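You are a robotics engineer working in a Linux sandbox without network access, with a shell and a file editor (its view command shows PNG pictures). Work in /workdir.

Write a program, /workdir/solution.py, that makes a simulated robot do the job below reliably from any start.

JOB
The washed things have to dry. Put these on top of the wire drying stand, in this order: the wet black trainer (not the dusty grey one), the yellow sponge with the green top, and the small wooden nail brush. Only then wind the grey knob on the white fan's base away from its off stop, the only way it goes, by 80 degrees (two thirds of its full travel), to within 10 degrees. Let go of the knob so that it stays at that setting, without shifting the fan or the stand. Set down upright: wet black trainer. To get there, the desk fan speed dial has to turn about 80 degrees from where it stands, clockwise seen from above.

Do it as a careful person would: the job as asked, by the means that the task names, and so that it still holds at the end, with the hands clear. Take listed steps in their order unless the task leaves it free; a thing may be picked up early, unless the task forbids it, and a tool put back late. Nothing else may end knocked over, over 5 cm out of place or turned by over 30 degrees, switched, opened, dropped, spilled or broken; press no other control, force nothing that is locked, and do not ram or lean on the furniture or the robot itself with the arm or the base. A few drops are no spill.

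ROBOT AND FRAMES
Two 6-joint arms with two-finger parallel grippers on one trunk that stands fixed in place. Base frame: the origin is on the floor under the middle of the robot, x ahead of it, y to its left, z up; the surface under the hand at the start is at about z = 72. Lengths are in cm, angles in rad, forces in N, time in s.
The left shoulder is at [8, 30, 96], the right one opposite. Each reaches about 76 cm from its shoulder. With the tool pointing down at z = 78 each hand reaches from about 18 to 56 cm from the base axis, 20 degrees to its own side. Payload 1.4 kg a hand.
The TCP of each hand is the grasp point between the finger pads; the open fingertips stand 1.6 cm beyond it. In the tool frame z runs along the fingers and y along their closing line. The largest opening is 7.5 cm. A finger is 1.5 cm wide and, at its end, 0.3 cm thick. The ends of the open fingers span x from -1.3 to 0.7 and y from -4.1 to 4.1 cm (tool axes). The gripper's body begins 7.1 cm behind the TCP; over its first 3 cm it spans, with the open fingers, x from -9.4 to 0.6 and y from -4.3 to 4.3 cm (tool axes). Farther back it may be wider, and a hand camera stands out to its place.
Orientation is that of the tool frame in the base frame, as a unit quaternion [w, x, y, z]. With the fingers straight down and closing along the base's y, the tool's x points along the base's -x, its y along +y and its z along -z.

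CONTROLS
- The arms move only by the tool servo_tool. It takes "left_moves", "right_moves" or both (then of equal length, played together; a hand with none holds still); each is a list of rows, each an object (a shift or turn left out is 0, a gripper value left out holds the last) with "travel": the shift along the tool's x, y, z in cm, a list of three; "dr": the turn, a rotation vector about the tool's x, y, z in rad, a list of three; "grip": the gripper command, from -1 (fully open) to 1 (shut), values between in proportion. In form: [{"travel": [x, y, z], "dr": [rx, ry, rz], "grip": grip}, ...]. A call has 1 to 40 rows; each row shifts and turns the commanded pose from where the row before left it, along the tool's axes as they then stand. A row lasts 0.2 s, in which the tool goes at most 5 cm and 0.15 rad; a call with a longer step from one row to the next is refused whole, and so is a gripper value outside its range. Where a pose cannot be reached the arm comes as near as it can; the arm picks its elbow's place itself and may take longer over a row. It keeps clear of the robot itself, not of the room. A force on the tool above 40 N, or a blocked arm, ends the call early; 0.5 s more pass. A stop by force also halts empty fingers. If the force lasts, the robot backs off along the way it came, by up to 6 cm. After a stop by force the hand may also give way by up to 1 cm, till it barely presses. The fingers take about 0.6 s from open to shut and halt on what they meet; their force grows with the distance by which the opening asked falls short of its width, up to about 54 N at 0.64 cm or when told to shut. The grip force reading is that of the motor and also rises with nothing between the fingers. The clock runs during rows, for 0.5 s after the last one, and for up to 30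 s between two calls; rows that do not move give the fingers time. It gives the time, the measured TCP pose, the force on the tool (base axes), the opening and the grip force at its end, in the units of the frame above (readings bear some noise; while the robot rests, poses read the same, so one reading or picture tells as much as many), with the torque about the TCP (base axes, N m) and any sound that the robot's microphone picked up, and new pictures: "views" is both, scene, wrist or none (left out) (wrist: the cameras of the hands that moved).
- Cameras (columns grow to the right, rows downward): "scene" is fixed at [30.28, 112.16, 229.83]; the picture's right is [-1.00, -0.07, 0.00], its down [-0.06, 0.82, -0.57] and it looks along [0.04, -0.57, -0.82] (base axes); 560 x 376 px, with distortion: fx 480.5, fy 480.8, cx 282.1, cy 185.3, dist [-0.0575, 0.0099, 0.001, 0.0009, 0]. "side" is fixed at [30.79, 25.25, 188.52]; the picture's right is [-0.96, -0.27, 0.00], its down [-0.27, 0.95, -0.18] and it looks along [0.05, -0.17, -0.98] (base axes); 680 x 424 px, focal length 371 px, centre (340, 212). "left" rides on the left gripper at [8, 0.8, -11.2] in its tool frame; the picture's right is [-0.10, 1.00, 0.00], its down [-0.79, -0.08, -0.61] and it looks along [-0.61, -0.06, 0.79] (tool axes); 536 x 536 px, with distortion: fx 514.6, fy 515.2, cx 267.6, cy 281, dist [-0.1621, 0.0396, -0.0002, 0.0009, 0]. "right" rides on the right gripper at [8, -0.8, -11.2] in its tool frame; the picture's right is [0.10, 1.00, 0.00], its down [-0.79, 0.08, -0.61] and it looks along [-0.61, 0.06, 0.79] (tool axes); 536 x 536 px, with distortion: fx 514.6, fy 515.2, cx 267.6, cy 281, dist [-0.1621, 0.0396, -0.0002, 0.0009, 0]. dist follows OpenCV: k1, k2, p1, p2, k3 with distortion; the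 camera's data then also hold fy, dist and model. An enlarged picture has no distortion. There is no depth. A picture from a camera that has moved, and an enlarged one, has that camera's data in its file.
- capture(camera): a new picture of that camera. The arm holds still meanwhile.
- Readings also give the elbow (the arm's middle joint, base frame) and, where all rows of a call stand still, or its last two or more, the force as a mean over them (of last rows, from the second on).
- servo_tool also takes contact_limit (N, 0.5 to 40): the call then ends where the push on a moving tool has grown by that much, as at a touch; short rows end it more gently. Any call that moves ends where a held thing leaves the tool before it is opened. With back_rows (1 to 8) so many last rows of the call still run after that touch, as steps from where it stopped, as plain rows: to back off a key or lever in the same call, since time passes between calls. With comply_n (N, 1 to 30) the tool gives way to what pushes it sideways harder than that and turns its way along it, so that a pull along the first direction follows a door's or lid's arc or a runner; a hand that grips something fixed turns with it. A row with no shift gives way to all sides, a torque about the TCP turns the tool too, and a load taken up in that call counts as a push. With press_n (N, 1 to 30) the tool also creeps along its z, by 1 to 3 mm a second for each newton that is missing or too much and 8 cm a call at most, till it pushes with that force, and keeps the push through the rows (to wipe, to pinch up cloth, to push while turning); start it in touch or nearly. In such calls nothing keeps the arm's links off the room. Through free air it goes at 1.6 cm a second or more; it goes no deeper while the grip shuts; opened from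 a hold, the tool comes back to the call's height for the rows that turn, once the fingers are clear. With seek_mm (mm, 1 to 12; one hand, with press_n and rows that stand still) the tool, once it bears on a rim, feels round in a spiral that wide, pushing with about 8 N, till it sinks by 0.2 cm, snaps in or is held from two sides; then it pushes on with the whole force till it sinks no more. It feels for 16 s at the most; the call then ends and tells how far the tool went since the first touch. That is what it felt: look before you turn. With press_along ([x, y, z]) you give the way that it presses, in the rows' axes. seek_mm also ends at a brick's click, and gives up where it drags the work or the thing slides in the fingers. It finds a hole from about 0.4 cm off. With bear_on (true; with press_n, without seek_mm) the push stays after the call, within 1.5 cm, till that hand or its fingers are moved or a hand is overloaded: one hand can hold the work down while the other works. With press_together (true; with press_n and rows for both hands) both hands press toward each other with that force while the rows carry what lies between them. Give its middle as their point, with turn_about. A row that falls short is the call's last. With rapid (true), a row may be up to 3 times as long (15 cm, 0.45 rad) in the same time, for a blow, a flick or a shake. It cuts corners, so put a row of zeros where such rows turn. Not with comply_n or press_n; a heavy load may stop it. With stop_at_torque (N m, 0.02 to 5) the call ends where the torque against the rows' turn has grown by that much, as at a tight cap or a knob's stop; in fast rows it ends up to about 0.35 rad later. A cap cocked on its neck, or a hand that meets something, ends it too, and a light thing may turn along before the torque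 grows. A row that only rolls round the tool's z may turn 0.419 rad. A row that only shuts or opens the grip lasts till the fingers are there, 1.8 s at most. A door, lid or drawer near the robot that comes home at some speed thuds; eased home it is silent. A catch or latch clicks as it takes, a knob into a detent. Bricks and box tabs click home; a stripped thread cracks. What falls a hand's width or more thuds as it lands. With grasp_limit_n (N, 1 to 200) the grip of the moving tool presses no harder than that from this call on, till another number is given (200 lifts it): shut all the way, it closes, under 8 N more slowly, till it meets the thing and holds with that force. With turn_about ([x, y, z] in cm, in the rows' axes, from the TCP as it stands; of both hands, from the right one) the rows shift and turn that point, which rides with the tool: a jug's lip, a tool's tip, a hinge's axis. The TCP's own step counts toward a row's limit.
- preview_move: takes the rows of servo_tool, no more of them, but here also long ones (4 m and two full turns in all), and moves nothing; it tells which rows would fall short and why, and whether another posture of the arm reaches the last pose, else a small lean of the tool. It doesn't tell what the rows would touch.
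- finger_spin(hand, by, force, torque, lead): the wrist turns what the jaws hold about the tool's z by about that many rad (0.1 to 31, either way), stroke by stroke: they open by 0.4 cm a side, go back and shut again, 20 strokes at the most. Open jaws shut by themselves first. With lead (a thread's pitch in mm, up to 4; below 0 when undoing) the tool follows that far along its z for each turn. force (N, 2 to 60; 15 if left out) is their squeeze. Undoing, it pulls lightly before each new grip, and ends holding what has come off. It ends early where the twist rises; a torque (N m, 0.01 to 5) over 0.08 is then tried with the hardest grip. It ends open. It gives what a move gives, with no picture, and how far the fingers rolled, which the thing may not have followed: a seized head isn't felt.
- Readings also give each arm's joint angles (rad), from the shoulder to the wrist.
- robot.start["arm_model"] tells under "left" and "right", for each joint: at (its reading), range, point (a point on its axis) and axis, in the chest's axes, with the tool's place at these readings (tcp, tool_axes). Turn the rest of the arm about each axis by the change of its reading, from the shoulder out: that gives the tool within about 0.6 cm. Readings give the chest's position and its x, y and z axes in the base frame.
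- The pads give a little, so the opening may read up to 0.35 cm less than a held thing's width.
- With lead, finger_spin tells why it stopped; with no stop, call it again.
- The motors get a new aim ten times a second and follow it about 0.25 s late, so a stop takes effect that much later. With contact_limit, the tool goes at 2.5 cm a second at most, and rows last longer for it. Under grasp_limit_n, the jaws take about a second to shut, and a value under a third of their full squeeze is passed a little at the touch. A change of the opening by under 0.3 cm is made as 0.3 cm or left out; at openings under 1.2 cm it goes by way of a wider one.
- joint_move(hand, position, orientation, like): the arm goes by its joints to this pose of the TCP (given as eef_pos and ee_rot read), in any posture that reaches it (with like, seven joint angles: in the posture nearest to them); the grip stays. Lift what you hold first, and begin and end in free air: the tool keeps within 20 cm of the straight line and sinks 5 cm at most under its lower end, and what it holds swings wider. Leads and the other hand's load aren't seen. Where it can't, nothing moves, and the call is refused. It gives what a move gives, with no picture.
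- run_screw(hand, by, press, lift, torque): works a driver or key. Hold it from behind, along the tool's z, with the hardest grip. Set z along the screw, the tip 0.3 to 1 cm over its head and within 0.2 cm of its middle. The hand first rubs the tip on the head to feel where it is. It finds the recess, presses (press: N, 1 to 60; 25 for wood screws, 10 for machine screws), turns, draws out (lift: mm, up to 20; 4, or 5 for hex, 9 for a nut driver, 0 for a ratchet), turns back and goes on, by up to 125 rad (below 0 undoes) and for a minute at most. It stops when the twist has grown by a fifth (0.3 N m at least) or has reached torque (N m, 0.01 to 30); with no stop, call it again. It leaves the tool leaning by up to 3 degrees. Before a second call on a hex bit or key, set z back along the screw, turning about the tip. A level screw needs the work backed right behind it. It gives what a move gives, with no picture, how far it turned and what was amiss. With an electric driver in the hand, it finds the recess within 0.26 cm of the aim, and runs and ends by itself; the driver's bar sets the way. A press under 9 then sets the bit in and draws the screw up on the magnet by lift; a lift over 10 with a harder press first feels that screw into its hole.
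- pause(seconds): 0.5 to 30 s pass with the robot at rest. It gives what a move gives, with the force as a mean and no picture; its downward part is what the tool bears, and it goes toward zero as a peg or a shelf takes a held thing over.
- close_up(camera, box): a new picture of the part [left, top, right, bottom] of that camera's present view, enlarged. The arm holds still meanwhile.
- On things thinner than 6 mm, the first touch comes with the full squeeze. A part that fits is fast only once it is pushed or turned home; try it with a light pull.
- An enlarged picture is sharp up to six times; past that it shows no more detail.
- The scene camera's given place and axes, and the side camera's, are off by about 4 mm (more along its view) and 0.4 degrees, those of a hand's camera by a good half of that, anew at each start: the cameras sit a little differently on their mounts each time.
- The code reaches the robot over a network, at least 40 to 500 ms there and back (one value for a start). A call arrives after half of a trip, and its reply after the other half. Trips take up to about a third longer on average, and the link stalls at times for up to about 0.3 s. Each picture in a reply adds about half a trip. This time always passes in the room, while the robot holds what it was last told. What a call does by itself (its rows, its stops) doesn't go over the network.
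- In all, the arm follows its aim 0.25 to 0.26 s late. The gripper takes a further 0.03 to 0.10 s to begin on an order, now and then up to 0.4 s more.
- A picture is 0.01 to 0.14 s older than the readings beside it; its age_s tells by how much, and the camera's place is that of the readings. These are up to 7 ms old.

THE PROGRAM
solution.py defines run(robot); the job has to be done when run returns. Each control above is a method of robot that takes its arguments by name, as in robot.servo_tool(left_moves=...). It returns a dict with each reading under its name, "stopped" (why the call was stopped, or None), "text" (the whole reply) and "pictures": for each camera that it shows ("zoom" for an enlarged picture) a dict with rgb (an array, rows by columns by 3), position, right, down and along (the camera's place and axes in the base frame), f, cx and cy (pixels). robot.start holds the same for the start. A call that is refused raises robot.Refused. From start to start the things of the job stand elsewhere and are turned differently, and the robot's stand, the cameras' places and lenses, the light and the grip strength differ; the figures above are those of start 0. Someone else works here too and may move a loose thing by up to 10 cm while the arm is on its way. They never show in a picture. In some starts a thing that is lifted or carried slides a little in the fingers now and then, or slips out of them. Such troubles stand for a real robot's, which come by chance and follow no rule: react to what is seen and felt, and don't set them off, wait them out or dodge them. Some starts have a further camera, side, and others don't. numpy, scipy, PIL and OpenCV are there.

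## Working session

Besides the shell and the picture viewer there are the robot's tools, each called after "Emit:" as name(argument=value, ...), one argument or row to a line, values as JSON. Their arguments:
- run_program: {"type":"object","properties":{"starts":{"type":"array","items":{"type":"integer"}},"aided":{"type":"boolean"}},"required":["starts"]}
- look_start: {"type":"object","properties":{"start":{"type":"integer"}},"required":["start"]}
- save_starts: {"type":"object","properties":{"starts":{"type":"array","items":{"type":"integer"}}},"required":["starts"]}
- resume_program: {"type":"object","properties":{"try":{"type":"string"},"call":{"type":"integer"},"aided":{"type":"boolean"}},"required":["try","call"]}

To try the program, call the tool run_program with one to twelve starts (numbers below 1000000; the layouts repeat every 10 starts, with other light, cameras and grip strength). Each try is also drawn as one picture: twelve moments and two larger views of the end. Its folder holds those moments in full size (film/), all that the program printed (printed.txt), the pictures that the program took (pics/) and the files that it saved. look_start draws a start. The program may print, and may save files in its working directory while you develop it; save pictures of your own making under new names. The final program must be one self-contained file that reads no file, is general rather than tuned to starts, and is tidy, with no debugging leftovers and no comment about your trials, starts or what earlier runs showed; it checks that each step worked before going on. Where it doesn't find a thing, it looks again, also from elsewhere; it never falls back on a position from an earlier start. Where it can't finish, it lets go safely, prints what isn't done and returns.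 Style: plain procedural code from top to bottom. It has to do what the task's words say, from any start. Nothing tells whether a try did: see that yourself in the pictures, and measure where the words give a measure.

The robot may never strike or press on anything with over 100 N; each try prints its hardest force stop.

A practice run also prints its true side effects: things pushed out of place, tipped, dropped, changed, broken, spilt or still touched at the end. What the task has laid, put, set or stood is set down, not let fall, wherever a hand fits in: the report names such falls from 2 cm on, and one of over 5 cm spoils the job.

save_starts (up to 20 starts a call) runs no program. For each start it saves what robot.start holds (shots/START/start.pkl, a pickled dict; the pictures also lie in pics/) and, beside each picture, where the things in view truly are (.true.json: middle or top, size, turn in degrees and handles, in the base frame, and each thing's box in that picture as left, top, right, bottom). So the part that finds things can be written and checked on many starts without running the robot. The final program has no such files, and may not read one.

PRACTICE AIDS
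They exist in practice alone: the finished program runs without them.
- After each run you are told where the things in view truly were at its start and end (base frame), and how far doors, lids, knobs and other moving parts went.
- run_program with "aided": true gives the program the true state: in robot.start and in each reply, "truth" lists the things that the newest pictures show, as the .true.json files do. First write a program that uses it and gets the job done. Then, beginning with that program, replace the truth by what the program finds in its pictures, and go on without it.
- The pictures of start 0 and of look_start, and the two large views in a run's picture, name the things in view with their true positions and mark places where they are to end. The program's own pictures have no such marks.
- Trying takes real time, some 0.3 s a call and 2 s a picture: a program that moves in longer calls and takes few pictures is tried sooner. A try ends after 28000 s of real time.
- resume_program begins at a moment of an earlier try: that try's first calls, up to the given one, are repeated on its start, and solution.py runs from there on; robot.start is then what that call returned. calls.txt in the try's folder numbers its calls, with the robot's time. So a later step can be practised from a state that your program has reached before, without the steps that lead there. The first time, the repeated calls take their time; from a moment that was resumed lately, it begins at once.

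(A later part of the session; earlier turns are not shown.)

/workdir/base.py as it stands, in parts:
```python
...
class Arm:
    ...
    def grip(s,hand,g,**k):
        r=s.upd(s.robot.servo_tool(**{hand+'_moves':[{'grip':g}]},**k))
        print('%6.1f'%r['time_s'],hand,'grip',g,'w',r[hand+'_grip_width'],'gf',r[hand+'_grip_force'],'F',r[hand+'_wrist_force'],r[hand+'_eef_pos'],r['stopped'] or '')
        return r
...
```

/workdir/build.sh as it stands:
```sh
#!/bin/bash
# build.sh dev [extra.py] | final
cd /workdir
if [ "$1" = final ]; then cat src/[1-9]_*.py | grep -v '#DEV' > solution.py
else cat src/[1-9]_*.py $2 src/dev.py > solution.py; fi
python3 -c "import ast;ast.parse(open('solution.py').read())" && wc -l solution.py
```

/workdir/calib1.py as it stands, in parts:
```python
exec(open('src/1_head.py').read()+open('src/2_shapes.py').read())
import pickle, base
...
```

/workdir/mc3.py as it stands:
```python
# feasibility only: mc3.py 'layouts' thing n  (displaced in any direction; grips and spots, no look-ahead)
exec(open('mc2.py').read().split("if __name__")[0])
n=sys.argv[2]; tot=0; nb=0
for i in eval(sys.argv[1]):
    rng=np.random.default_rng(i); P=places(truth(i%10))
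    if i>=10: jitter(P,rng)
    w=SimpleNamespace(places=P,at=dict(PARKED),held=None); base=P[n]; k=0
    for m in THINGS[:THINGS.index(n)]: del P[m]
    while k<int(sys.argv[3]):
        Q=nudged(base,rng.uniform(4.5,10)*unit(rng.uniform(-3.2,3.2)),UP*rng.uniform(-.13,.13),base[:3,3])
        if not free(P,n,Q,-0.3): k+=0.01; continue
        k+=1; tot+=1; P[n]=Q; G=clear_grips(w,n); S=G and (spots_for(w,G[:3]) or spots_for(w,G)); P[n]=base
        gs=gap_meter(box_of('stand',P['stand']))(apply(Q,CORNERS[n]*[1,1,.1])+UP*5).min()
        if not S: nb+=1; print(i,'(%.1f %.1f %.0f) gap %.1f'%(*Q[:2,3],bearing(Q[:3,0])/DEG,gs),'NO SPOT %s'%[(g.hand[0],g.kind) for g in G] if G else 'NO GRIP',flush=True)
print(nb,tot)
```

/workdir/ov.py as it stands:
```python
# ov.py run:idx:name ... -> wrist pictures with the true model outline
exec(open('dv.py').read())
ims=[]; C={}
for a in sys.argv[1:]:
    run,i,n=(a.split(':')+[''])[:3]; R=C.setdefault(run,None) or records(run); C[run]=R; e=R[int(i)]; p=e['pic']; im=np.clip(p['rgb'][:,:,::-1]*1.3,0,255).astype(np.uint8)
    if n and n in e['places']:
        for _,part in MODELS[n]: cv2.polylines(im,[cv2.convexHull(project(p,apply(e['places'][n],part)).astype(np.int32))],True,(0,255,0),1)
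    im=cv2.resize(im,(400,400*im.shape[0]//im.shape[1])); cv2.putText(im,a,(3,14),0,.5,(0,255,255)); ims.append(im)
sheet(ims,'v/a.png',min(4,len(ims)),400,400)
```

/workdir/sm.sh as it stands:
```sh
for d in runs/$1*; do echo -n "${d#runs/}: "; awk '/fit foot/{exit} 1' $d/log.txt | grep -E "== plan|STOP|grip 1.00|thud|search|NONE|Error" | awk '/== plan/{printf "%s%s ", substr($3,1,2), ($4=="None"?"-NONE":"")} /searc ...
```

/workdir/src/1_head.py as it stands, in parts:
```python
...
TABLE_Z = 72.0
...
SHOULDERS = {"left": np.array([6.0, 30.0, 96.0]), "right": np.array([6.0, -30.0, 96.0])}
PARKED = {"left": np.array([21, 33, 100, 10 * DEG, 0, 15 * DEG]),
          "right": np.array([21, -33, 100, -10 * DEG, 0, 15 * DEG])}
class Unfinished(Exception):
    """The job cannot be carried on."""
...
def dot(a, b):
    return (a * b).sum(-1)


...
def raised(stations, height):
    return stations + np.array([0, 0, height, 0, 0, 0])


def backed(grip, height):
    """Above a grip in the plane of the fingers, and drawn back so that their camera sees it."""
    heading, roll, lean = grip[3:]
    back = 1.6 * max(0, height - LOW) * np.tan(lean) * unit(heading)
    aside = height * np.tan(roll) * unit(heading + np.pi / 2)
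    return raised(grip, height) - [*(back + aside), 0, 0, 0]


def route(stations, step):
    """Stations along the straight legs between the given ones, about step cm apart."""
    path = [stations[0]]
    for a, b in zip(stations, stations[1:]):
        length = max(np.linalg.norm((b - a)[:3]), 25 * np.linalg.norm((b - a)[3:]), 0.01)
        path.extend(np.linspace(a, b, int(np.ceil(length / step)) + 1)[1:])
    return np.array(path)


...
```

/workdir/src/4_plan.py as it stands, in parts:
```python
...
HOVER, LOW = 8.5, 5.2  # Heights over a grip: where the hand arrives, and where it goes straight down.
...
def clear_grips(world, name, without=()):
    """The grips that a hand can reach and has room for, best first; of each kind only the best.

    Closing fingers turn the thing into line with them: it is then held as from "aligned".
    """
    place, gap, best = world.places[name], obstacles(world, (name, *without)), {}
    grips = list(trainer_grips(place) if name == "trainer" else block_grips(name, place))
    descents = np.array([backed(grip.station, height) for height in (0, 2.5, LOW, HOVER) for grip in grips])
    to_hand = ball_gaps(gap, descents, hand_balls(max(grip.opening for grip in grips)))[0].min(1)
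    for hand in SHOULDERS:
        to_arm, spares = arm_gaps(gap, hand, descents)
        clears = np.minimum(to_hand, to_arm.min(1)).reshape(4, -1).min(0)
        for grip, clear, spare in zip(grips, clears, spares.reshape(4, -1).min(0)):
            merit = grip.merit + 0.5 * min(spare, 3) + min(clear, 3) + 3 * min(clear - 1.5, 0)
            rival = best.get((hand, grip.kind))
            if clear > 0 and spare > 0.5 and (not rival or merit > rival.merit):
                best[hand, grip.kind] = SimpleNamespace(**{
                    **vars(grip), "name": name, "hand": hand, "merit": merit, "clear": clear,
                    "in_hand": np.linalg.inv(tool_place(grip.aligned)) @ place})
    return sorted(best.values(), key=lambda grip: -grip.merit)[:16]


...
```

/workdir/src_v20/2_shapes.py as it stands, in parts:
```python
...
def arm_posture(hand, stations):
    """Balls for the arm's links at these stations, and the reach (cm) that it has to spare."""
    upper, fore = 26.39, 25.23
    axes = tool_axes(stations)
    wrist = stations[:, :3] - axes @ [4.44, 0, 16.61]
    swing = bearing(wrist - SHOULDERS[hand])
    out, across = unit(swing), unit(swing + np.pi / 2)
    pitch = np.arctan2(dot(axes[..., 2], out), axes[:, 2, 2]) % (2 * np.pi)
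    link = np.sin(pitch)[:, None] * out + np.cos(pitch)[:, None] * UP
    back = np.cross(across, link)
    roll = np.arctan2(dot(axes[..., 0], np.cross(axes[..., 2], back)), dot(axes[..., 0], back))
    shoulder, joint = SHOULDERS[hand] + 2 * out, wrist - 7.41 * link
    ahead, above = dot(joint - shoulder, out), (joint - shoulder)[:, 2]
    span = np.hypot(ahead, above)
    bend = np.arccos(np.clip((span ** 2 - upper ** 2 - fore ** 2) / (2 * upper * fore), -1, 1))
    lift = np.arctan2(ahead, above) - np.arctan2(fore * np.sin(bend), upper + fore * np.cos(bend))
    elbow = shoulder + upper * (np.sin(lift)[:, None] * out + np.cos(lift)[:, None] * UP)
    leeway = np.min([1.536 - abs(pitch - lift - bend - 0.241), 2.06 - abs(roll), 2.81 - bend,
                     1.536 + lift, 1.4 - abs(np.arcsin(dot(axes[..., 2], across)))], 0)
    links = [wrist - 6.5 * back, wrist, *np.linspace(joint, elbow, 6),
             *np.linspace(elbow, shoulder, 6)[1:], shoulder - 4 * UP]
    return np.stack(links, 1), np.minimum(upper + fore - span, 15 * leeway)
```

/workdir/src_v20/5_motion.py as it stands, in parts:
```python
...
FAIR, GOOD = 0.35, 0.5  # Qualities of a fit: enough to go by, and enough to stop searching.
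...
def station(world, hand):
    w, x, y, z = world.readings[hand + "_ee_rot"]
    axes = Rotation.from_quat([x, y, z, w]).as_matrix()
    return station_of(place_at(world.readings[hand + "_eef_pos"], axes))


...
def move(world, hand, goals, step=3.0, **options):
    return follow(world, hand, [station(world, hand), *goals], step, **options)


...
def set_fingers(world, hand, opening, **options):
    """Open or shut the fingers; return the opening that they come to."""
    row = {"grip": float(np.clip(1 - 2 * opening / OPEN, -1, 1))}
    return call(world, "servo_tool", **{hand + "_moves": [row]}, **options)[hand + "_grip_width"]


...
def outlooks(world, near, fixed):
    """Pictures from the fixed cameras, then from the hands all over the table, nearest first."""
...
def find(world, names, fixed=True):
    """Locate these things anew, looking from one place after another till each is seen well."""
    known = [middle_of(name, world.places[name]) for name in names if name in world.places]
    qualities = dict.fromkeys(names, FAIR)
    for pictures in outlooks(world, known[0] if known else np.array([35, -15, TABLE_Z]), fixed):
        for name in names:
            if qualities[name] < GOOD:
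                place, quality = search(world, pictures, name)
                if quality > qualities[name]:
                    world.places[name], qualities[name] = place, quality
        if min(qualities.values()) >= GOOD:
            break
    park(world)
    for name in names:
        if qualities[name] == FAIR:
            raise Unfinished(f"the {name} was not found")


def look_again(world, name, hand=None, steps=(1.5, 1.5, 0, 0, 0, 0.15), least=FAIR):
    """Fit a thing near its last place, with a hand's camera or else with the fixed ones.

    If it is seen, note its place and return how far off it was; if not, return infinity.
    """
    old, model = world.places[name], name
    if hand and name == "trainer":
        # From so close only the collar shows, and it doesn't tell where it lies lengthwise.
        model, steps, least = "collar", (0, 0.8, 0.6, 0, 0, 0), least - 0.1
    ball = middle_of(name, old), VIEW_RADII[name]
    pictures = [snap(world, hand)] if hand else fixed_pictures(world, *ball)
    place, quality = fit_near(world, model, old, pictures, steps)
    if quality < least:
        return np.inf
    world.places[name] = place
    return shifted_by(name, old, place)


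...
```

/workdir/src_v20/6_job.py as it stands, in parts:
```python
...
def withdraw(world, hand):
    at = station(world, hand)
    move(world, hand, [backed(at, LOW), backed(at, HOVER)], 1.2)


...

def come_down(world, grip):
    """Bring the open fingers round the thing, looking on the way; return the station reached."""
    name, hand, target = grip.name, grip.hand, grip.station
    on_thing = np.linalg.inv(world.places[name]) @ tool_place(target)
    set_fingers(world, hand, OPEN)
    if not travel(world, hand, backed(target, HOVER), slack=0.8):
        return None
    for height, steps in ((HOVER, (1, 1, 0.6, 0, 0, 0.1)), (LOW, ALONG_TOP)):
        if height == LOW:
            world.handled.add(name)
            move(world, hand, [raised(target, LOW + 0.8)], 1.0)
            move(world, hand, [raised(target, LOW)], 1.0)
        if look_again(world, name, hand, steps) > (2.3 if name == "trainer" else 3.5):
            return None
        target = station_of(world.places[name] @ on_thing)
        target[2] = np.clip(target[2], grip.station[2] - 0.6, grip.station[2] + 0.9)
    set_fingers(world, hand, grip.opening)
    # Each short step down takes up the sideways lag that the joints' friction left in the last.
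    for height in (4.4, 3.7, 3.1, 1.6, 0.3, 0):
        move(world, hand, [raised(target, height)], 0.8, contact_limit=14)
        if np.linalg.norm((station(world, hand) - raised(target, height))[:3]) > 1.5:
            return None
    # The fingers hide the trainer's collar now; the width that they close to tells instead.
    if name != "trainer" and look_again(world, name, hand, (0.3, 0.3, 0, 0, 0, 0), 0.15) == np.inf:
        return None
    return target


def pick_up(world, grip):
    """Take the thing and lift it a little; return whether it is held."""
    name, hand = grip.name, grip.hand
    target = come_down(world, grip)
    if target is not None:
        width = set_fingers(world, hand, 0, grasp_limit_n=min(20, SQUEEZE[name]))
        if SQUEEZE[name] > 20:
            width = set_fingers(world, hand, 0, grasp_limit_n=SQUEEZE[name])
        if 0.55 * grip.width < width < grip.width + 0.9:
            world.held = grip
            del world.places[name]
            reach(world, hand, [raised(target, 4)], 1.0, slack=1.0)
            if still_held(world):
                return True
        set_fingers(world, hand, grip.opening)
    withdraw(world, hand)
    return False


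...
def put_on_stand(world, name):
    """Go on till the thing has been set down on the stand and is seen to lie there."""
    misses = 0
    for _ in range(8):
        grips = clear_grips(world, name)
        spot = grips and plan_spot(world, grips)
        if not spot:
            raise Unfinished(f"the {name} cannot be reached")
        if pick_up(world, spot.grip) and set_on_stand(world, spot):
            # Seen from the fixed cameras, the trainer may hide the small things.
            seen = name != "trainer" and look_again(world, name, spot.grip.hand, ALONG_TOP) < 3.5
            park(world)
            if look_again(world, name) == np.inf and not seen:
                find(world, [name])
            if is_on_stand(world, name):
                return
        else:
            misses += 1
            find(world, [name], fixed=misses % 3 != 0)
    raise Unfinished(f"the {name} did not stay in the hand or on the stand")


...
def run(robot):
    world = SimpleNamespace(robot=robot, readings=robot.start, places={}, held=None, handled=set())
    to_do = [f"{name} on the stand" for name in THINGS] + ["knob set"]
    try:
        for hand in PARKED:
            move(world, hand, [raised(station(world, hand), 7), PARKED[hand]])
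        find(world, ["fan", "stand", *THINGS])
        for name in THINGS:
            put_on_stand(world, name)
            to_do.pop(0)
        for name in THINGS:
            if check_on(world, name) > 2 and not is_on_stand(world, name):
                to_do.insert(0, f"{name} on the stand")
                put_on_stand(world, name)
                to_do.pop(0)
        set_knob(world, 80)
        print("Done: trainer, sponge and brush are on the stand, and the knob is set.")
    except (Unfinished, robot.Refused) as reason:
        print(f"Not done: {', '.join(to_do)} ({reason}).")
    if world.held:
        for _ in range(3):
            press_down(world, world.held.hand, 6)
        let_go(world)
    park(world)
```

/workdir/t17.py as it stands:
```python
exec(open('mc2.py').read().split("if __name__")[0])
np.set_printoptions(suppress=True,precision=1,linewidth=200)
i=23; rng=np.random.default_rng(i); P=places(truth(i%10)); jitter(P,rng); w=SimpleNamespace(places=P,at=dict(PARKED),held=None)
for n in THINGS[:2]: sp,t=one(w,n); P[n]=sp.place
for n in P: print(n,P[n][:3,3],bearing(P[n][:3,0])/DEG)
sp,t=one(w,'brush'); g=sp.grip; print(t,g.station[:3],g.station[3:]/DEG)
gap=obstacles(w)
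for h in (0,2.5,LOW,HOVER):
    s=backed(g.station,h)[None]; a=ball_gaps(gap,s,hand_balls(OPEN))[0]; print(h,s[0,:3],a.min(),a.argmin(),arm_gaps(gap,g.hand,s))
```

```bash
cd /workdir && python3 - <<'E'
def sub(p,*pairs):
    s=open(p).read()
    for a,b in pairs:
        assert s.count(a)==1,(p,a,s.count(a)); s=s.replace(a,b)
    open(p,'w').write(s)
sub('src/2_shapes.py',("1.536 + lift, 1.4 - abs(np.arcsin(dot(axes[..., 2], across)))], 0)","1.536 + lift, 1.4 - abs(np.arcsin(dot(axes[..., 2], across))),\n                     2.9 - abs(stations[:, 3])], 0)"))
sub('src/4_plan.py',('''            rival = best.get((hand, grip.kind))
            if clear > 0 and spare''','''            merit -= 2 * sum(distance(grip.station, failed) < 2 for failed in world.failed[hand])
            rival = best.get((hand, grip.kind))
            if clear > -0.7 and spare'''))
sub('src/1_head.py',('''def route(stations, step):''','''def distance(a, b):
    """How far apart two stations are; a turn counts by what it does 25 cm away."""
    return max(np.linalg.norm((b - a)[:3]), 25 * np.linalg.norm((b - a)[3:]))


def route(stations, step):'''),
('''        length = max(np.linalg.norm((b - a)[:3]), 25 * np.linalg.norm((b - a)[3:]), 0.01)
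        path.extend(np.linspace(a, b, int(np.ceil(length / step)) + 1)[1:])''','''        path.extend(np.linspace(a, b, int(distance(a, b) / step) + 2)[1:])'''))
sub('src/5_motion.py',('''        # From so close only the collar shows, and it doesn't tell where it lies lengthwise.
        model, steps, least = "collar", (0, 0.8, 0.6, 0, 0, 0), least - 0.1''','''        # From so close only the collar shows, and it hardly tells how far off it is.
        model, steps, least = "collar", (0.9, 0.8, 0.05, 0, 0, 0), least - 0.1'''),
('''    qualities = dict.fromkeys(names, FAIR)
    for pictures in outlooks(world, known[0] if known else np.array([35, -15, TABLE_Z]), fixed):
''','''    qualities = dict.fromkeys(names, FAIR)
    for pictures in outlooks(world, known[0] if known else np.array([35, -15, TABLE_Z]), fixed):
'''),
('''            raise Unfinished(f"the {name} was not found")
''','''            raise Unfinished(f"the {name} was not found")
        if fixed and name != "fan":
            # From afar, the fixed cameras place a thing better than those on the soft arms.
            look_again(world, name, steps=(1.5, 1.5, 0, 0, 0, 0.1), least=FAIR + 0.05)
'''))
sub('src/6_job.py',('''def come_down(world, grip):
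    """Bring the open fingers round the thing, looking on the way; return the station reached."""
''','''def come_down(world, grip, doubt):
    """Bring the open fingers round the thing, looking on the way; return the station reached.

    Return None if the thing isn't seen within doubt (cm) of its place, or the hand is held up.
    """
'''),
('''            world.handled.add(name)
            move(world, hand, [raised(target, LOW + 0.8)], 1.0)
            move(world, hand, [raised(target, LOW)], 1.0)
        if look_again(world, name, hand, steps) > (2.3 if name == "trainer" else 3.5):''','''            move(world, hand, [backed(target, LOW + 0.6)], 1.0)
            move(world, hand, [backed(target, LOW)], 1.0)
        if look_again(world, name, hand, steps) > doubt:'''),
('''    set_fingers(world, hand, grip.opening)
    # Each''','''    set_fingers(world, hand, grip.opening)
    world.handled.add(name)
    # Each'''),
('''        move(world, hand, [raised(target, height)], 0.8, contact_limit=14)
        if np.linalg.norm((station(world, hand) - raised(target, height))[:3]) > 1.5:''','''        move(world, hand, [backed(target, height)], 0.8, contact_limit=14)
        if np.linalg.norm((station(world, hand) - backed(target, height))[:3]) > 1.5:'''),
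('''def pick_up(world, grip):''','''def pick_up(world, grip, doubt):'''),
('''come_down(world, grip)
''','''come_down(world, grip, doubt)
'''),
('''[raised(target, 4)], 1.0, slack=1.0)''','''[backed(target, LOW)], 1.0, slack=1.0)'''),
('''        set_fingers(world, hand, grip.opening)
    withdraw(world, hand)
''','''        set_fingers(world, hand, grip.opening)
    world.failed[hand].append(grip.station)
    withdraw(world, hand)
'''),
('''        if pick_up(world, spot.grip) and''','''        doubt = min(2.0 + 0.7 * misses, 3.5) if name == "trainer" else 3.5
        if pick_up(world, spot.grip, doubt) and'''),
('''places={}, held=None, handled=set())''','''places={}, held=None,
                            handled=set(), failed={hand: [] for hand in SHOULDERS})'''))
for p in('mc2.py','mc3.py','t17.py'):
    s=open(p).read().replace("at=dict(PARKED),held=None)","at=dict(PARKED),held=None,failed={'left':[],'right':[]})"); open(p,'w').write(s)
E
sed -n '/^def withdraw/,/^def still_held/p' src/6_job.py; cat x_noside.py
```

```text
def withdraw(world, hand):
    at = station(world, hand)
    move(world, hand, [backed(at, LOW), backed(at, HOVER)], 1.2)


def still_held(world):

_run0=run
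def run(robot):
    robot.start['pictures'].pop('side',None); _run0(robot)
```

```bash
cd /workdir && python3 - <<'E'
p='src/5_motion.py'; s=open(p).read()
s=s.replace('''        if fixed and name != "fan":
            # From afar, the fixed cameras place a thing better than those on the soft arms.
            look_again(world, name, steps=(1.5, 1.5, 0, 0, 0, 0.1), least=FAIR + 0.05)
''','''    if fixed and "trainer" in names:
        # The fixed cameras tell best where it lies lengthwise, if they see it at all.
        look_again(world, "trainer")
''')
open(p,'w').write(s)
E
./build.sh dev x_noside.py
```

```text
1316 solution.py
```

Emit:
run_program(
  starts=[61,63,66,68],
  aided=true,
)

```text
start 61: the program ran to its end; ended at 403 s after 188 calls; force stops 0; side effects: none; picture: runs/021_start61/film.png
truly, at the start (base frame, cm): wet trainer middle [33.0, 32.4, 77.5], turned -66.0 degrees; wire drying stand top [58.2, 3.7, 84.8], turned -93.0 degrees; sponge middle [34.2, -17.0, 73.6]; nail brush middle [38.3, 10.6, 73.7], turned 118.0 degrees; desk fan speed dial middle [61.3, -28.2, 76.7], turned to 0.0 degrees (shut 0.0, open 120.0); desk fan vanes middle [63.5, -30.0, 98.5], turned to -0.6 degrees (shut 0.0, open 180.0); desk fan middle [66.7, -32.6, 91.9], turned -129.0 degrees; wire drying stand middle [58.2, 3.7, 78.4], turned -93.0 degrees
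truly, at the end (base frame, cm): wet trainer middle [62.7, 9.3, 90.3], turned -63.0 degrees; wire drying stand top [59.9, 4.4, 84.8], turned -94.0 degrees; sponge middle [55.5, -4.3, 86.4]; nail brush middle [52.9, 5.4, 86.5], turned 124.0 degrees; desk fan speed dial middle [61.3, -28.2, 76.7], turned to 77.9 degrees (shut 0.0, open 120.0); desk fan vanes middle [63.5, -30.0, 98.5], turned to 95706.2 degrees (shut 0.0, open 180.0)
truly, parts that move: desk fan speed dial turns from 0 (shut) to 120 (open) degrees: 0 at the start, 0 to 77.9 on the way, 77.9 at the end; desk fan vanes turns from 0 (shut) to 180 (open) degrees: -0.6 at the start, -0.6 to 95706.2 on the way, 95706.2 at the end
Done: trainer, sponge and brush are on the stand, and the knob is set.

start 63: the program ran to its end; ended at 344 s after 147 calls; force stops 0; side effects: none; picture: runs/021_start63/film.png
truly, at the start (base frame, cm): wet trainer middle [49.3, 30.1, 77.5], turned 180.0 degrees; wire drying stand top [58.8, 0.8, 84.8], turned -180.0 degrees; sponge middle [33.5, -22.6, 73.6]; nail brush middle [28.6, 0.5, 73.7], turned 42.0 degrees; desk fan speed dial middle [61.3, -28.2, 76.7], turned to 0.0 degrees (shut 0.0, open 120.0); desk fan vanes middle [63.5, -30.0, 98.5], turned to -0.6 degrees (shut 0.0, open 180.0); desk fan middle [66.7, -32.6, 91.9], turned -129.0 degrees; wire drying stand middle [58.8, 0.8, 78.4], turned -180.0 degrees
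truly, at the end (base frame, cm): wet trainer middle [55.2, 5.3, 90.3], turned 155.0 degrees; wire drying stand top [58.8, 0.8, 84.8], turned -180.0 degrees; sponge middle [49.2, -5.4, 86.4]; nail brush middle [58.6, -7.2, 86.5], turned 11.0 degrees; desk fan speed dial middle [61.3, -28.2, 76.7], turned to 79.3 degrees (shut 0.0, open 120.0); desk fan vanes middle [63.5, -30.0, 98.5], turned to 101258.3 degrees (shut 0.0, open 180.0)
truly, parts that move: desk fan speed dial turns from 0 (shut) to 120 (open) degrees: 0 at the start, 0 to 79.3 on the way, 79.3 at the end; desk fan vanes turns from 0 (shut) to 180 (open) degrees: -0.6 at the start, -0.6 to 101258 on the way, 101258 at the end
Done: trainer, sponge and brush are on the stand, and the knob is set.

start 66: the program ran to its end; ended at 304 s after 129 calls; force stops 0; side effects: none; picture: runs/021_start66/film.png
truly, at the start (base frame, cm): wet trainer middle [53.0, 39.5, 77.5], turned 133.0 degrees; wire drying stand top [49.1, 2.7, 84.8], turned 91.0 degrees; sponge middle [29.5, -24.0, 73.6]; nail brush middle [29.2, 13.4, 73.7], turned -105.0 degrees; desk fan speed dial middle [61.3, -28.2, 76.7], turned to 0.0 degrees (shut 0.0, open 120.0); desk fan vanes middle [63.5, -30.0, 98.5], turned to -0.6 degrees (shut 0.0, open 180.0); desk fan middle [66.7, -32.6, 91.9], turned -129.0 degrees; wire drying stand middle [49.1, 2.7, 78.4], turned 91.0 degrees
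truly, at the end (base frame, cm): wet trainer middle [49.7, 10.5, 90.3], turned -169.0 degrees; wire drying stand top [49.1, 2.7, 84.8], turned 91.0 degrees; sponge middle [55.6, -1.6, 86.4]; nail brush middle [36.9, -1.7, 86.5], turned 180.0 degrees; desk fan speed dial middle [61.3, -28.1, 76.7], turned to 78.9 degrees (shut 0.0, open 120.0); desk fan vanes middle [63.5, -30.0, 98.5], turned to 128255.2 degrees (shut 0.0, open 180.0)
truly, parts that move: desk fan speed dial turns from 0 (shut) to 120 (open) degrees: 0 at the start, 0 to 78.9 on the way, 78.9 at the end; desk fan vanes turns from 0 (shut) to 180 (open) degrees: -0.6 at the start, -0.6 to 128255 on the way, 128255 at the end
Done: trainer, sponge and brush are on the stand, and the knob is set.

start 68: the program ran to its end; ended at 291 s after 128 calls; force stops 0; side effects: none; picture: runs/021_start68/film.png
truly, at the start (base frame, cm): wet trainer middle [36.9, 36.9, 77.5], turned 47.0 degrees; wire drying stand top [49.9, 3.6, 84.8], turned 176.0 degrees; sponge middle [30.0, -29.0, 73.6]; nail brush middle [24.9, 5.3, 73.7], turned 91.0 degrees; desk fan speed dial middle [56.3, -28.2, 76.7], turned to 0.0 degrees (shut 0.0, open 120.0); wire drying stand middle [49.9, 3.6, 78.4], turned 176.0 degrees; desk fan vanes middle [58.5, -30.0, 98.5], turned to -0.6 degrees (shut 0.0, open 180.0); desk fan middle [61.7, -32.6, 91.9], turned -129.0 degrees
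truly, at the end (base frame, cm): wet trainer middle [51.2, 10.6, 90.3], turned -15.0 degrees; wire drying stand top [49.9, 3.6, 84.8], turned 177.0 degrees; sponge middle [43.6, -0.9, 86.4]; nail brush middle [56.6, -2.2, 86.5], turned 41.0 degrees; desk fan speed dial middle [56.3, -28.2, 76.7], turned to 78.4 degrees (shut 0.0, open 120.0); desk fan vanes middle [58.5, -30.0, 98.5], turned to 127725.4 degrees (shut 0.0, open 180.0); desk fan middle [61.7, -32.6, 91.9], turned -129.0 degrees
truly, parts that move: desk fan speed dial turns from 0 (shut) to 120 (open) degrees: 0 at the start, 0 to 78.4 on the way, 78.4 at the end; desk fan vanes turns from 0 (shut) to 180 (open) degrees: -0.6 at the start, -0.6 to 127725 on the way, 127725 at the end
Done: trainer, sponge and brush are on the stand, and the knob is set.
```

```bash
cd /workdir && ./sm.sh 021; awk '/== plan brush/{p=1} /fit foot/{exit} p' runs/021_start66/log.txt | cut -c1-150 | sed 's/  */ /g' | tail -62
```

```text
021_start61: sf.70 ss.87 st.47 ss.61 sb.51 st.16 st.00 st.00 st.00 st.04 st.67 tr st.61 tr (0.76) (0.76) sp (4.58) br sb.72 br sb.72 br (3.72) (3.72) br |-1.3/0.0|77.2/77.9
021_start63: sf.41 ss.80 st.57 ss.65 sb.00 sf.13 sb.72 sf.00 sf.92 tr st.57 tr st.58 tr (0.68) (0.67) sp (4.91) br (3.56) (3.56) |-0.9/0.0|76.3/79.3
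021_start66: sf.88 ss.90 st.79 ss.65 sb.76 tr (1.01) (0.98) ss.64 tr sp (4.65) br (3.75) (3.72) br |-0.3/0.0|78.8/78.9
021_start68: sf.93 ss.89 st.74 ss.81 sb.45 sb.74 tr (0.84) (0.84) sp (4.33) br (3.59) (3.59) |-2.1/0.0|79.4/78.4
== plan brush ('right', '28.6 9.9 74.3 91.8 -15.0 28.0', '-2.4', '->', '38.6 -2.9 87.1 -0.8 -7.5 28.0', '8.6')
 144.8 r n1 grip -1.00 20.7 -33.0 100.6 -10.6 -0.4 15.6 w 7.5 F [ 1 2 -1] 
 path 25.2 -11.7 110.8 61.8 -7.7 30.5 > 24.2 -9.4 111.6 75.5 -15.0 29.5 > 26.4 7.0 82.8 91.8 -15.0 28.0
 151.5 r n26 26.0 6.8 83.2 91.4 -14.6 28.1 w 7.5 F [ 0 -4 2] 
 fit brush #14 q 0.84 up [0. 0.] moved 2.4 err [ 0.5 1.2 -1.4 -2.5] tilt 0
 154.3 r n6 27.1 11.4 79.5 88.1 -15.0 28.6 w 7.5 F [-1 -5 1] 
 155.4 r n1 27.5 11.9 79.0 87.8 -15.0 28.0 w 7.5 F [-3 -6 2] 
 fit brush #15 q 0.87 up [0. 0.] moved 0.4 err [ 0.8 1.2 -1.4 -1.7] tilt 0
 157.7 r n1 grip -0.65 27.5 12.0 79.1 87.6 -15.2 28.1 w 6.3 F [ 0 -2 1] 
 159.1 r n2 27.9 11.9 78.3 88.1 -15.1 28.0 w 6.3 F [ 0 -2 2] 
 160.4 r n2 28.2 12.0 77.4 88.0 -15.3 28.0 w 6.3 F [0 2 2] 
 161.5 r n1 28.3 11.8 76.8 88.3 -14.9 28.2 w 6.3 F [1 3 1] 
 162.9 r n2 28.6 11.5 75.2 88.8 -14.8 27.7 w 6.3 F [-1 -1 2] 
 164.4 r n2 28.8 11.5 74.3 88.9 -14.5 27.5 w 6.3 F [-2 -4 6] 
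 165.6 r n1 28.8 11.5 74.3 88.8 -14.2 27.1 w 6.3 F [ -7 -11 14] 
 fit brush #16 q 0.56 up [0. 0.] moved 0.4 err [ 0.8 1.6 -1.4 -1.7] tilt 0
 truth nail brush [29.3, 13.6, 73.8] -94.0 5 
 168.5 r n1 grip 1.00 29.8 12.6 74.0 87.6 -15.7 29.8 w 3.75 F [-1 0 2] 
 169.6 r n1 grip 1.00 29.8 12.6 74.0 87.6 -15.6 29.7 w 3.72 F [-1 -2 4] 
 truth nail brush [27.3, 11.7, 76.5] -94.0 5 
 171.7 r n6 27.7 10.7 76.8 88.9 -14.0 25.7 w 3.72 F [ 0 1 -1] 
 truth nail brush [27.2, 12.5, 78.6] -94.0 5 
 173.1 r n3 27.6 11.6 78.9 88.3 -15.1 27.5 w 3.72 F [ 0 0 -2] 
 path 24.0 9.4 102.4 55.0 -15.1 27.5 > 25.6 8.3 104.4 47.5 -11.3 27.8 > 38.6 -2.9 91.6 -0.8 -7.5 28.0
 truth nail brush [38.1, -1.4, 92.6] 179.0 8 
 179.6 r n25 38.3 -2.5 92.7 -0.5 -6.0 28.4 w 3.72 F [-4 -3 -1] 
 truth nail brush [38.4, -1.8, 91.4] 178.0 7 
 180.9 r n2 38.6 -2.9 91.5 -1.0 -7.3 27.9 w 3.72 F [-3 -3 0] 
 truth nail brush [38.4, -1.9, 91.4] 178.0 7 
 fit stand #17 q 0.45 up [0. 0.] moved 2.1 err [ -2.3 2.2 0. -89.1] tilt 0
== plan brush ('right', '28.6 9.9 74.3 91.8 -15.0 28.0', '-2.4', '->', '36.6 -3.0 87.1 0.5 -7.5 28.0', '8.6')
 path 37.6 -2.9 91.6 -0.3 -7.4 27.9 > 36.7 -2.9 91.6 0.4 -7.5 28.0 > 36.6 -3.0 91.6 0.5 -7.5 28.0
 truth nail brush [36.7, -2.1, 90.7] 179.0 6 
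 183.9 r n3 36.8 -3.1 90.9 0.5 -8.3 27.1 w 3.72 F [ 4 4 -1] 
 fit stand #18 q 0.47 up [0. 0.] moved 0.1 err [ -2.2 2.2 0. -89.3] tilt 0
 truth nail brush [37.0, -1.9, 86.6] 179.0 6 
 189.9 r n22 PRESS 37.1 -2.8 86.7 0.1 -7.4 28.8 w 3.7 F [-1 -1 4] 
 truth nail brush [36.9, -1.7, 86.5] 180.0 0 
 190.9 r n1 grip -0.36 37.0 -2.9 86.4 0.1 -7.3 28.9 w 5.1 F [-1 0 2] 
 193.6 r n9 34.2 -2.0 93.6 0.6 -8.3 27.6 w 5.1 F [ 0 -1 -2] 
 fit brush #19 q 0.75 up [ 0. -0.] moved 1.6 err [ 1.1 -1.1 0. 0.4] tilt 0
 path 27.8 -16.9 96.7 -4.9 -4.1 21.5 > 21.0 -33.0 100.0 -10.0 0.0 15.0 > 21.0 -33.0 100.0 -10.0 0.0 15.0
 198.4 r n13 20.7 -32.9 100.1 -10.8 0.3 15.8 w 5.1 F [-1 1 -1] 
 fit brush #20 q 0.82 up [ 0. -0.] moved 1.3 err [ 0.4 -0.1 0. -1.5] tilt 0
 fit trainer #21 q 0.58 up [ 0. -0.] moved 0.4 err [ 0.8 -0.6 0. -3.4] tilt 0
 fit sponge #22 q 0.74 up [-0. -0.] moved 0.1 err [ 0.4 -0.1 -0. 0.6] tilt None
 fit brush #23 q 0.81 up [ 0. -0.] moved 0.2 err [ 0.4 -0.1 0. -0.4] tilt 0
 202.4 r n1 grip -1.00 20.7 -32.9 100.1 -10.6 0.4 15.9 w 7.5 F [-1 1 -1] 
 path 26.9 -30.1 97.1 -16.3 0.4 17.8 > 27.7 -29.7 96.7 -17.2 0.2 18.2 > 55.5 -21.1 84.5 -46.3 0.0 20.0
 206.7 r n15 55.2 -20.7 85.0 -45.8 0.4 19.7 w 7.5 F [-10 -3 -2] 
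 207.7 r n1 55.5 -20.9 84.6 -46.1 -0.1 20.1 w 7.5 F [-2 0 1] 
```

```bash
cd /workdir && grep -n -B12 -A6 "truth wire" runs/021_start61/log.txt | cut -c1-170 | sed 's/  */ /g' | head -70
```

```text
146-== plan brush ('right', '38.2 10.2 74.3 111.7 -15.0 28.0', '2.2', '->', '50.5 3.8 87.1 72.9 -7.5 28.0', '11.1')
147- 221.8 r n1 grip -1.00 20.9 -33.1 100.5 -10.4 -0.2 15.4 w 7.48 F [0 1 1] 
148- path 21.0 -32.8 100.4 -9.8 -0.2 15.4 > 29.4 -12.5 91.4 52.4 -7.6 21.3 > 37.2 6.8 82.8 111.7 -15.0 28.0
149- 227.1 r n20 36.7 6.6 83.1 111.6 -15.5 28.3 w 7.48 F [-3 -4 1] 
150- fit brush #25 q 0.83 up [-47. -33.] moved 2.8 err [2.4 1.6 2.9 7.1] tilt 0
151- 229.8 r n6 38.3 10.1 81.2 125.4 -14.9 27.7 w 7.48 F [-6 -6 1] 
152- 230.8 r n1 38.4 10.3 80.5 125.1 -14.8 27.9 w 7.48 F [-4 -4 1] 
153- fit brush #26 q 0.56 up [-43. -37.] moved 0.6 err [ 2.4 1.5 2.9 12.6] tilt 0
154- 233.3 r n1 grip -0.57 38.3 10.4 80.5 125.1 -14.9 28.2 w 5.94 F [-2 -3 2] 
155- 234.9 r n4 37.8 10.0 79.8 129.6 -13.5 27.8 w 5.94 F [-8 -6 3] 
156- truth wet trainer [62.7, 9.3, 90.3] -63.0 0 
157- truth sponge [55.5, -4.3, 86.4] 
158: truth wire drying stand [59.9, 4.4, 78.4] -94.0 0 
159- 236.1 r n2 39.4 10.8 79.7 131.6 -17.2 27.3 w 5.94 F [-6 -4 5] 
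160- 237.6 r n3 39.5 10.9 79.7 130.9 -17.1 27.1 w 5.94 F [-4 -2 9] 
161- 240.2 r n9 38.9 6.5 84.6 130.8 -13.4 28.9 w 5.94 F [ 4 4 -1] 
162- path 30.9 -10.5 91.3 70.7 -6.7 23.3 > 21.2 -32.6 99.8 -8.5 0.0 15.2 > 21.0 -33.0 100.0 -10.0 0.0 15.0
163- 246.1 r n22 21.1 -33.2 99.9 -9.8 0.3 14.7 w 5.94 F [ 0 1 -2] 
164- search brush #27 q 0.72 (array([39.9, 10.8, 73.8]), array([-0.9, -0.4, 0. ])) err [ 1.6 0.2 1.8 -4. ] tilt 0
```

```bash
cd /workdir && for r in 61 63 66; do echo "--- $r"; awk '/fit foot/{exit} 1' runs/021_start$r/log.txt | grep -E "== plan|fit (collar|trainer|brush|stand)|search|STOP" | cut -c1-150 | sed 's/  */ /g; s/array//g'; done
```

```text
--- 61
 search fan #0 q 0.70 (([ 65.5, -32.9, 72. ]), ([0., 0., 1.])) err [-0.4 -0.9 0. -6. ] tilt None
 search stand #0 q 0.87 (([57.9, 3.8, 72. ]), ([0., 0., 1.])) err [-0.3 0.1 0. 0.4] tilt 0
 search trainer #0 q 0.47 (([31.6, 32.9, 72. ]), ([0., 0., 1.])) err [-1.4 0.5 0. 5.4] tilt 0
 search sponge #0 q 0.61 (([ 34.4, -17.2, 72. ]), ([0., 0., 1.])) err [ 0.2 -0.2 0. -0.2] tilt None
 search brush #0 q 0.51 (([38.1, 10.2, 72. ]), ([0., 0., 1.])) err [-0.2 -0.4 0. 14.4] tilt 0
 search trainer #1 q 0.16 (([34.1, 2.3, 72. ]), ([0., 0., 1.])) err [ 1.1 -30.1 0. 121.7] tilt 0
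 search trainer #2 q 0.00 False 
 search trainer #3 q 0.00 False 
 search trainer #4 q 0.00 False 
 search trainer #5 q 0.04 (([ 69.4, -19.8, 72. ]), ([0., 0., 1.])) err [ 36.4 -52.2 0. -152.9] tilt 0
 search trainer #6 q 0.67 (([34.4, 31.2, 72. ]), ([0., 0., 1.])) err [ 1.4 -1.2 0. 0.1] tilt 0
 fit trainer #7 q 0.50 up [0. 0.] moved 4.2 err [-1.4 0.6 0. 6.2] tilt 0
== plan trainer ('left', '30.9 39.2 77.8 -59.8 8.0 34.0', '4.0', '->', '59.9 14.2 90.6 -56.8 8.0 34.0', '11.2')
 fit collar #8 q -0.09 up [0. 0.] moved 3.4 err [-11.4 1.5 -2.6 3.2] tilt 0
 search trainer #9 q 0.61 (([40.5, 33.5, 72. ]), ([0., 0., 1.])) err [-1.3 0.3 0. 4.8] tilt 0
 fit trainer #10 q 0.64 up [0. 0.] moved 0.3 err [-1.3 0.5 0. 5.1] tilt 0
== plan trainer ('left', '39.5 39.8 77.8 -57.9 8.0 34.0', '4.0', '->', '59.9 14.2 90.6 -56.8 8.0 34.0', '11.2')
 fit collar #11 q 0.60 up [0. 0.] moved 1.8 err [0.4 0.9 0.5 5.1] tilt 0
 fit collar #12 q 0.33 up [0. 0.] moved 0.3 err [0.5 0.7 0.8 5.1] tilt 0
 fit stand #13 q 0.89 up [0. 0.] moved 0.2 err [-0.4 0.1 0. 0.5] tilt 0
 fit trainer #14 q 0.42 up [-0. -0.] moved 1.8 err [-1.2 -0.6 0. 2.4] tilt 0
== plan sponge ('right', '34.4 -17.2 74.3 8.1 0.0 28.0', '3.4', '->', '52.9 -5.0 87.1 3.1 0.0 28.0', '14.2')
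 fit stand #18 q 0.90 up [0. 0.] moved 0.5 err [-0.2 -0.1 0. 1.4] tilt 0
== plan brush ('left', '37.1 11.3 74.3 -47.6 0.0 49.0', '2.6', '->', '50.5 5.3 87.1 -56.9 0.0 49.0', '12.0')
 fit brush #21 q 0.92 up [0. 0.] moved 2.8 err [ 0.7 -1.4 1.9 0.1] tilt 0
 fit brush #22 q 0.82 up [0. 0.] moved 1.1 err [-0.1 -0.7 1.9 1.1] tilt 0
 fit brush #23 q -0.00 up [0. 0.] moved 1.7 err [-0.5 -2.3 1.9 1.1] tilt 0
 search brush #24 q 0.72 (([39.8, 10.8, 73.8]), ([-0.9, -0.4, 0. ])) err [ 1.5 0.2 1.8 -6.3] tilt 0
== plan brush ('right', '38.2 10.2 74.3 111.7 -15.0 28.0', '2.2', '->', '50.5 3.8 87.1 72.9 -7.5 28.0', '11.1')
 fit brush #25 q 0.83 up [-47. -33.] moved 2.8 err [2.4 1.6 2.9 7.1] tilt 0
 fit brush #26 q 0.56 up [-43. -37.] moved 0.6 err [ 2.4 1.5 2.9 12.6] tilt 0
 search brush #27 q 0.72 (([39.9, 10.8, 73.8]), ([-0.9, -0.4, 0. ])) err [ 1.6 0.2 1.8 -4. ] tilt 0
== plan brush ('left', '38.3 10.2 74.3 -66.0 15.0 35.0', '1.7', '->', '52.0 3.8 87.1 -56.9 7.5 35.0', '10.6')
 fit brush #28 q 0.86 up [-55. -17.] moved 2.9 err [ 2.8 -1.3 3.7 -10.5] tilt 0
 fit brush #29 q 0.96 up [-50. -27.] moved 2.1 err [ 1.6 -0.2 3.7 0.5] tilt 0
 fit brush #30 q 0.59 up [-50. -27.] moved 0.5 err [ 1.7 -0.7 3.7 0.5] tilt 0
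 fit stand #31 q 0.83 up [0. 0.] moved 2.4 err [-0.4 0. 0. 0.5] tilt 0
== plan brush ('left', '38.3 10.2 74.3 -66.0 15.0 35.0', '1.7', '->', '52.0 4.9 87.1 -55.6 7.5 35.0', '7.9')
 fit stand #32 q 0.82 up [0. 0.] moved 0.2 err [-0.4 0. 0. 0.2] tilt 0
 fit brush #33 q 0.43 up [-53. -23.] moved 2.9 err [ 2.7 -0.4 1.8 -10.6] tilt 0
 fit brush #34 q 0.00 up [-53. -23.] moved 0.0 err [ 2.7 -0.4 1.8 -10.6] tilt 0
 fit trainer #35 q 0.42 up [-0. -0.] moved 2.0 err [-1.2 -0.5 0. 2.9] tilt 0
 fit brush #37 q 0.73 up [-48. -32.] moved 2.3 err [ 1.4 1.1 1.8 -0.1] tilt 0
--- 63
 search fan #0 q 0.41 (([50.3, 7.3, 72. ]), ([0., 0., 1.])) err [ -15.6 39.3 0. -113.5] tilt None
 search stand #0 q 0.80 (([58.3, 0.6, 72. ]), ([0., 0., 1.])) err [-0.5 -0.2 0. -0. ] tilt 0
 search trainer #0 q 0.57 (([47.4, 30.6, 72. ]), ([0., 0., 1.])) err [-1.9 0.5 0. -3.2] tilt 0
 search sponge #0 q 0.65 (([ 32.6, -22.7, 72. ]), ([0., 0., 1.])) err [-0.9 -0.1 0. -0.7] tilt None
 search brush #0 q 0.00 False 
 search fan #1 q 0.13 (([34.9, 7.6, 72. ]), ([0., 0., 1.])) err [ -31.1 39.6 0. -133.4] tilt None
 search brush #1 q 0.72 (([29. , 1.1, 72. ]), ([0., 0., 1.])) err [ 0.4 0.6 0. -1.8] tilt 0
 search fan #2 q 0.00 False 
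 search fan #3 q 0.92 (([ 67.6, -31.6, 72. ]), ([0., 0., 1.])) err [1.6 0.3 0. 7.1] tilt None
 fit trainer #4 q 0.58 up [0. 0.] moved 0.5 err [-1.6 0.6 0. -1.4] tilt 0
== plan trainer ('left', '53.8 33.0 77.8 -1.4 8.0 40.0', '3.6', '->', '61.3 5.1 90.6 -29.3 8.0 40.0', '7.6')
 fit collar #5 q 0.56 up [0. 0.] moved 2.4 err [-0.4 -0. 2. -1.4] tilt 0
 search trainer #6 q 0.57 (([47.5, 30.6, 72. ]), ([0., 0., 1.])) err [-1.8 0.5 0. -3.5] tilt 0
 fit trainer #7 q 0.56 up [0. 0.] moved 0.3 err [-1.7 0.4 0. -2.4] tilt 0
== plan trainer ('left', '53.5 27.8 77.8 -2.4 -8.0 40.0', '3.6', '->', '61.3 6.6 90.6 10.7 -8.0 40.0', '5.1')
 fit collar #8 q 0.47 up [0. 0.] moved 2.9 err [-0.1 -0.3 2.3 -2.4] tilt 0
 search trainer #9 q 0.58 (([47.6, 30.6, 72. ]), ([0., 0., 1.])) err [-1.7 0.5 0. -1.5] tilt 0
 fit trainer #10 q 0.57 up [0. 0.] moved 0.1 err [-1.8 0.5 0. -1.3] tilt 0
== plan trainer ('left', '53.6 33.0 77.8 -11.3 8.0 40.0', '2.6', '->', '61.3 5.1 90.6 -29.3 8.0 40.0', '6.6')
 fit collar #11 q 0.37 up [0. 0.] moved 2.1 err [-0.7 0.2 1.8 -1.3] tilt 0
 fit collar #12 q 0.59 up [0. 0.] moved 0.4 err [-0.4 0.3 2. -1.3] tilt 0
 fit stand #13 q 0.76 up [0. 0.] moved 0.4 err [-0.7 -0.3 0. -0.4] tilt 0
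 fit trainer #14 q 0.44 up [-0. 0.] moved 2.9 err [-2.5 0.6 0. -0.1] tilt 0
== plan sponge ('right', '32.6 -22.7 74.3 -44.3 0.0 28.0', '4.2', '->', '49.0 -5.4 87.1 90.4 0.0 28.0', '14.5')
 fit stand #18 q 0.87 up [0. 0.] moved 0.5 err [-0.3 -0.3 0. -0.4] tilt 0
== plan brush ('right', '29.0 1.1 74.3 55.2 0.0 35.0', '1.6', '->', '59.9 -7.0 87.1 10.1 0.0 35.0', '10.9')
 fit brush #21 q 0.81 up [0. 0.] moved 0.9 err [0.4 1.3 0. 1.2] tilt 0
 fit brush #22 q 0.81 up [0. 0.] moved 0.6 err [0.7 1.8 0. 0.8] tilt 0
 fit brush #23 q 0.32 up [0. 0.] moved 0.5 err [0.3 2.1 0. 0.8] tilt 0
 fit stand #24 q 0.85 up [0. 0.] moved 0.2 err [-0.4 -0.3 0. -0.2] tilt 0
 fit brush #25 q 0.56 up [-0. 0.] moved 0.4 err [1.4 0.4 0. 0.4] tilt 0
 fit brush #26 q 0.66 up [-0. 0.] moved 3.5 err [-2. -0.4 0. -1. ] tilt 0
 fit trainer #27 q 0.42 up [-0. 0.] moved 0.6 err [-2.9 0.6 0. 2.5] tilt 0
 fit brush #29 q 0.65 up [-0. 0.] moved 0.0 err [-2. -0.4 0. -1.1] tilt 0
--- 66
 search fan #0 q 0.88 (([ 66.5, -32.6, 72. ]), ([0., 0., 1.])) err [ 0.6 -0.7 0. -7.3] tilt None
 search stand #0 q 0.90 (([49.4, 2.5, 72. ]), ([0., 0., 1.])) err [ 0.3 -0.2 0. 0.5] tilt 0
 search trainer #0 q 0.79 (([53.2, 39. , 72. ]), ([0., 0., 1.])) err [ 0.2 -0.5 0. -1.1] tilt 0
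 search sponge #0 q 0.65 (([ 30.1, -24.4, 72. ]), ([0., 0., 1.])) err [ 0.6 -0.4 0. 0.4] tilt None
 search brush #0 q 0.76 (([29.3, 12.8, 72. ]), ([0., 0., 1.])) err [ 0.1 -0.6 0. 1.8] tilt 0
 fit trainer #1 q 0.78 up [0. 0.] moved 0.3 err [ 0.4 -0.7 0. -1.8] tilt 0
== plan trainer ('left', '55.0 33.1 77.8 -48.8 -8.0 28.0', '4.4', '->', '55.2 10.2 90.6 27.7 -8.0 28.0', '10.4')
 fit collar #2 q 0.73 up [0. 0.] moved 0.6 err [ 0.6 -0.2 -0.4 -1.8] tilt 0
 fit collar #3 q 0.73 up [0. 0.] moved 0.3 err [ 0.7 -0.5 -0.3 -1.8] tilt 0
 fit stand #4 q 0.00 up [0. 0.] moved 0.1 err [ 0.3 -0.1 0. 0.2] tilt 0
 search stand #5 q 0.64 (([48.8, 5.3, 72. ]), ([0., 0., 1.])) err [-0.3 2.6 0. 89.6] tilt 0
== plan trainer ('left', '55.0 33.1 77.8 -48.8 -8.0 28.0', '4.4', '->', '56.3 9.9 90.6 10.0 -8.0 28.0', '10.1')
 fit stand #6 q 0.67 up [0. 0.] moved 0.4 err [-0.6 2.4 0. 89.8] tilt 0
 fit trainer #7 q 0.64 up [ 0. -0.] moved 1.8 err [ 0.6 -0.7 0. -2.1] tilt 0
== plan sponge ('right', '30.1 -24.4 74.3 72.8 0.0 35.0', '3.8', '->', '54.6 -2.3 87.1 -0.5 0.0 35.0', '14.3')
 fit stand #11 q 0.63 up [0. 0.] moved 0.8 err [ -0.2 2.2 0. -89. ] tilt 0
== plan brush ('right', '28.6 9.9 74.3 91.8 -15.0 28.0', '-2.4', '->', '38.6 -2.9 87.1 -0.8 -7.5 28.0', '8.6')
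 fit brush #14 q 0.84 up [0. 0.] moved 2.4 err [ 0.5 1.2 -1.4 -2.5] tilt 0
 fit brush #15 q 0.87 up [0. 0.] moved 0.4 err [ 0.8 1.2 -1.4 -1.7] tilt 0
 fit brush #16 q 0.56 up [0. 0.] moved 0.4 err [ 0.8 1.6 -1.4 -1.7] tilt 0
 fit stand #17 q 0.45 up [0. 0.] moved 2.1 err [ -2.3 2.2 0. -89.1] tilt 0
== plan brush ('right', '28.6 9.9 74.3 91.8 -15.0 28.0', '-2.4', '->', '36.6 -3.0 87.1 0.5 -7.5 28.0', '8.6')
 fit stand #18 q 0.47 up [0. 0.] moved 0.1 err [ -2.2 2.2 0. -89.3] tilt 0
 fit brush #19 q 0.75 up [ 0. -0.] moved 1.6 err [ 1.1 -1.1 0. 0.4] tilt 0
 fit brush #20 q 0.82 up [ 0. -0.] moved 1.3 err [ 0.4 -0.1 0. -1.5] tilt 0
 fit trainer #21 q 0.58 up [ 0. -0.] moved 0.4 err [ 0.8 -0.6 0. -3.4] tilt 0
 fit brush #23 q 0.81 up [ 0. -0.] moved 0.2 err [ 0.4 -0.1 0. -0.4] tilt 0
```

```bash
cd /workdir && export OMP_NUM_THREADS=1 OPENBLAS_NUM_THREADS=1 && python3 ov.py 021_start61:21:brush 021_start61:22:brush 021_start61:23:brush 021_start61:24:brush 021_start61:25:brush 021_start61:26:brush 021_start66:4:stand 021_start66:5:stand
```

```text
(no output)
```

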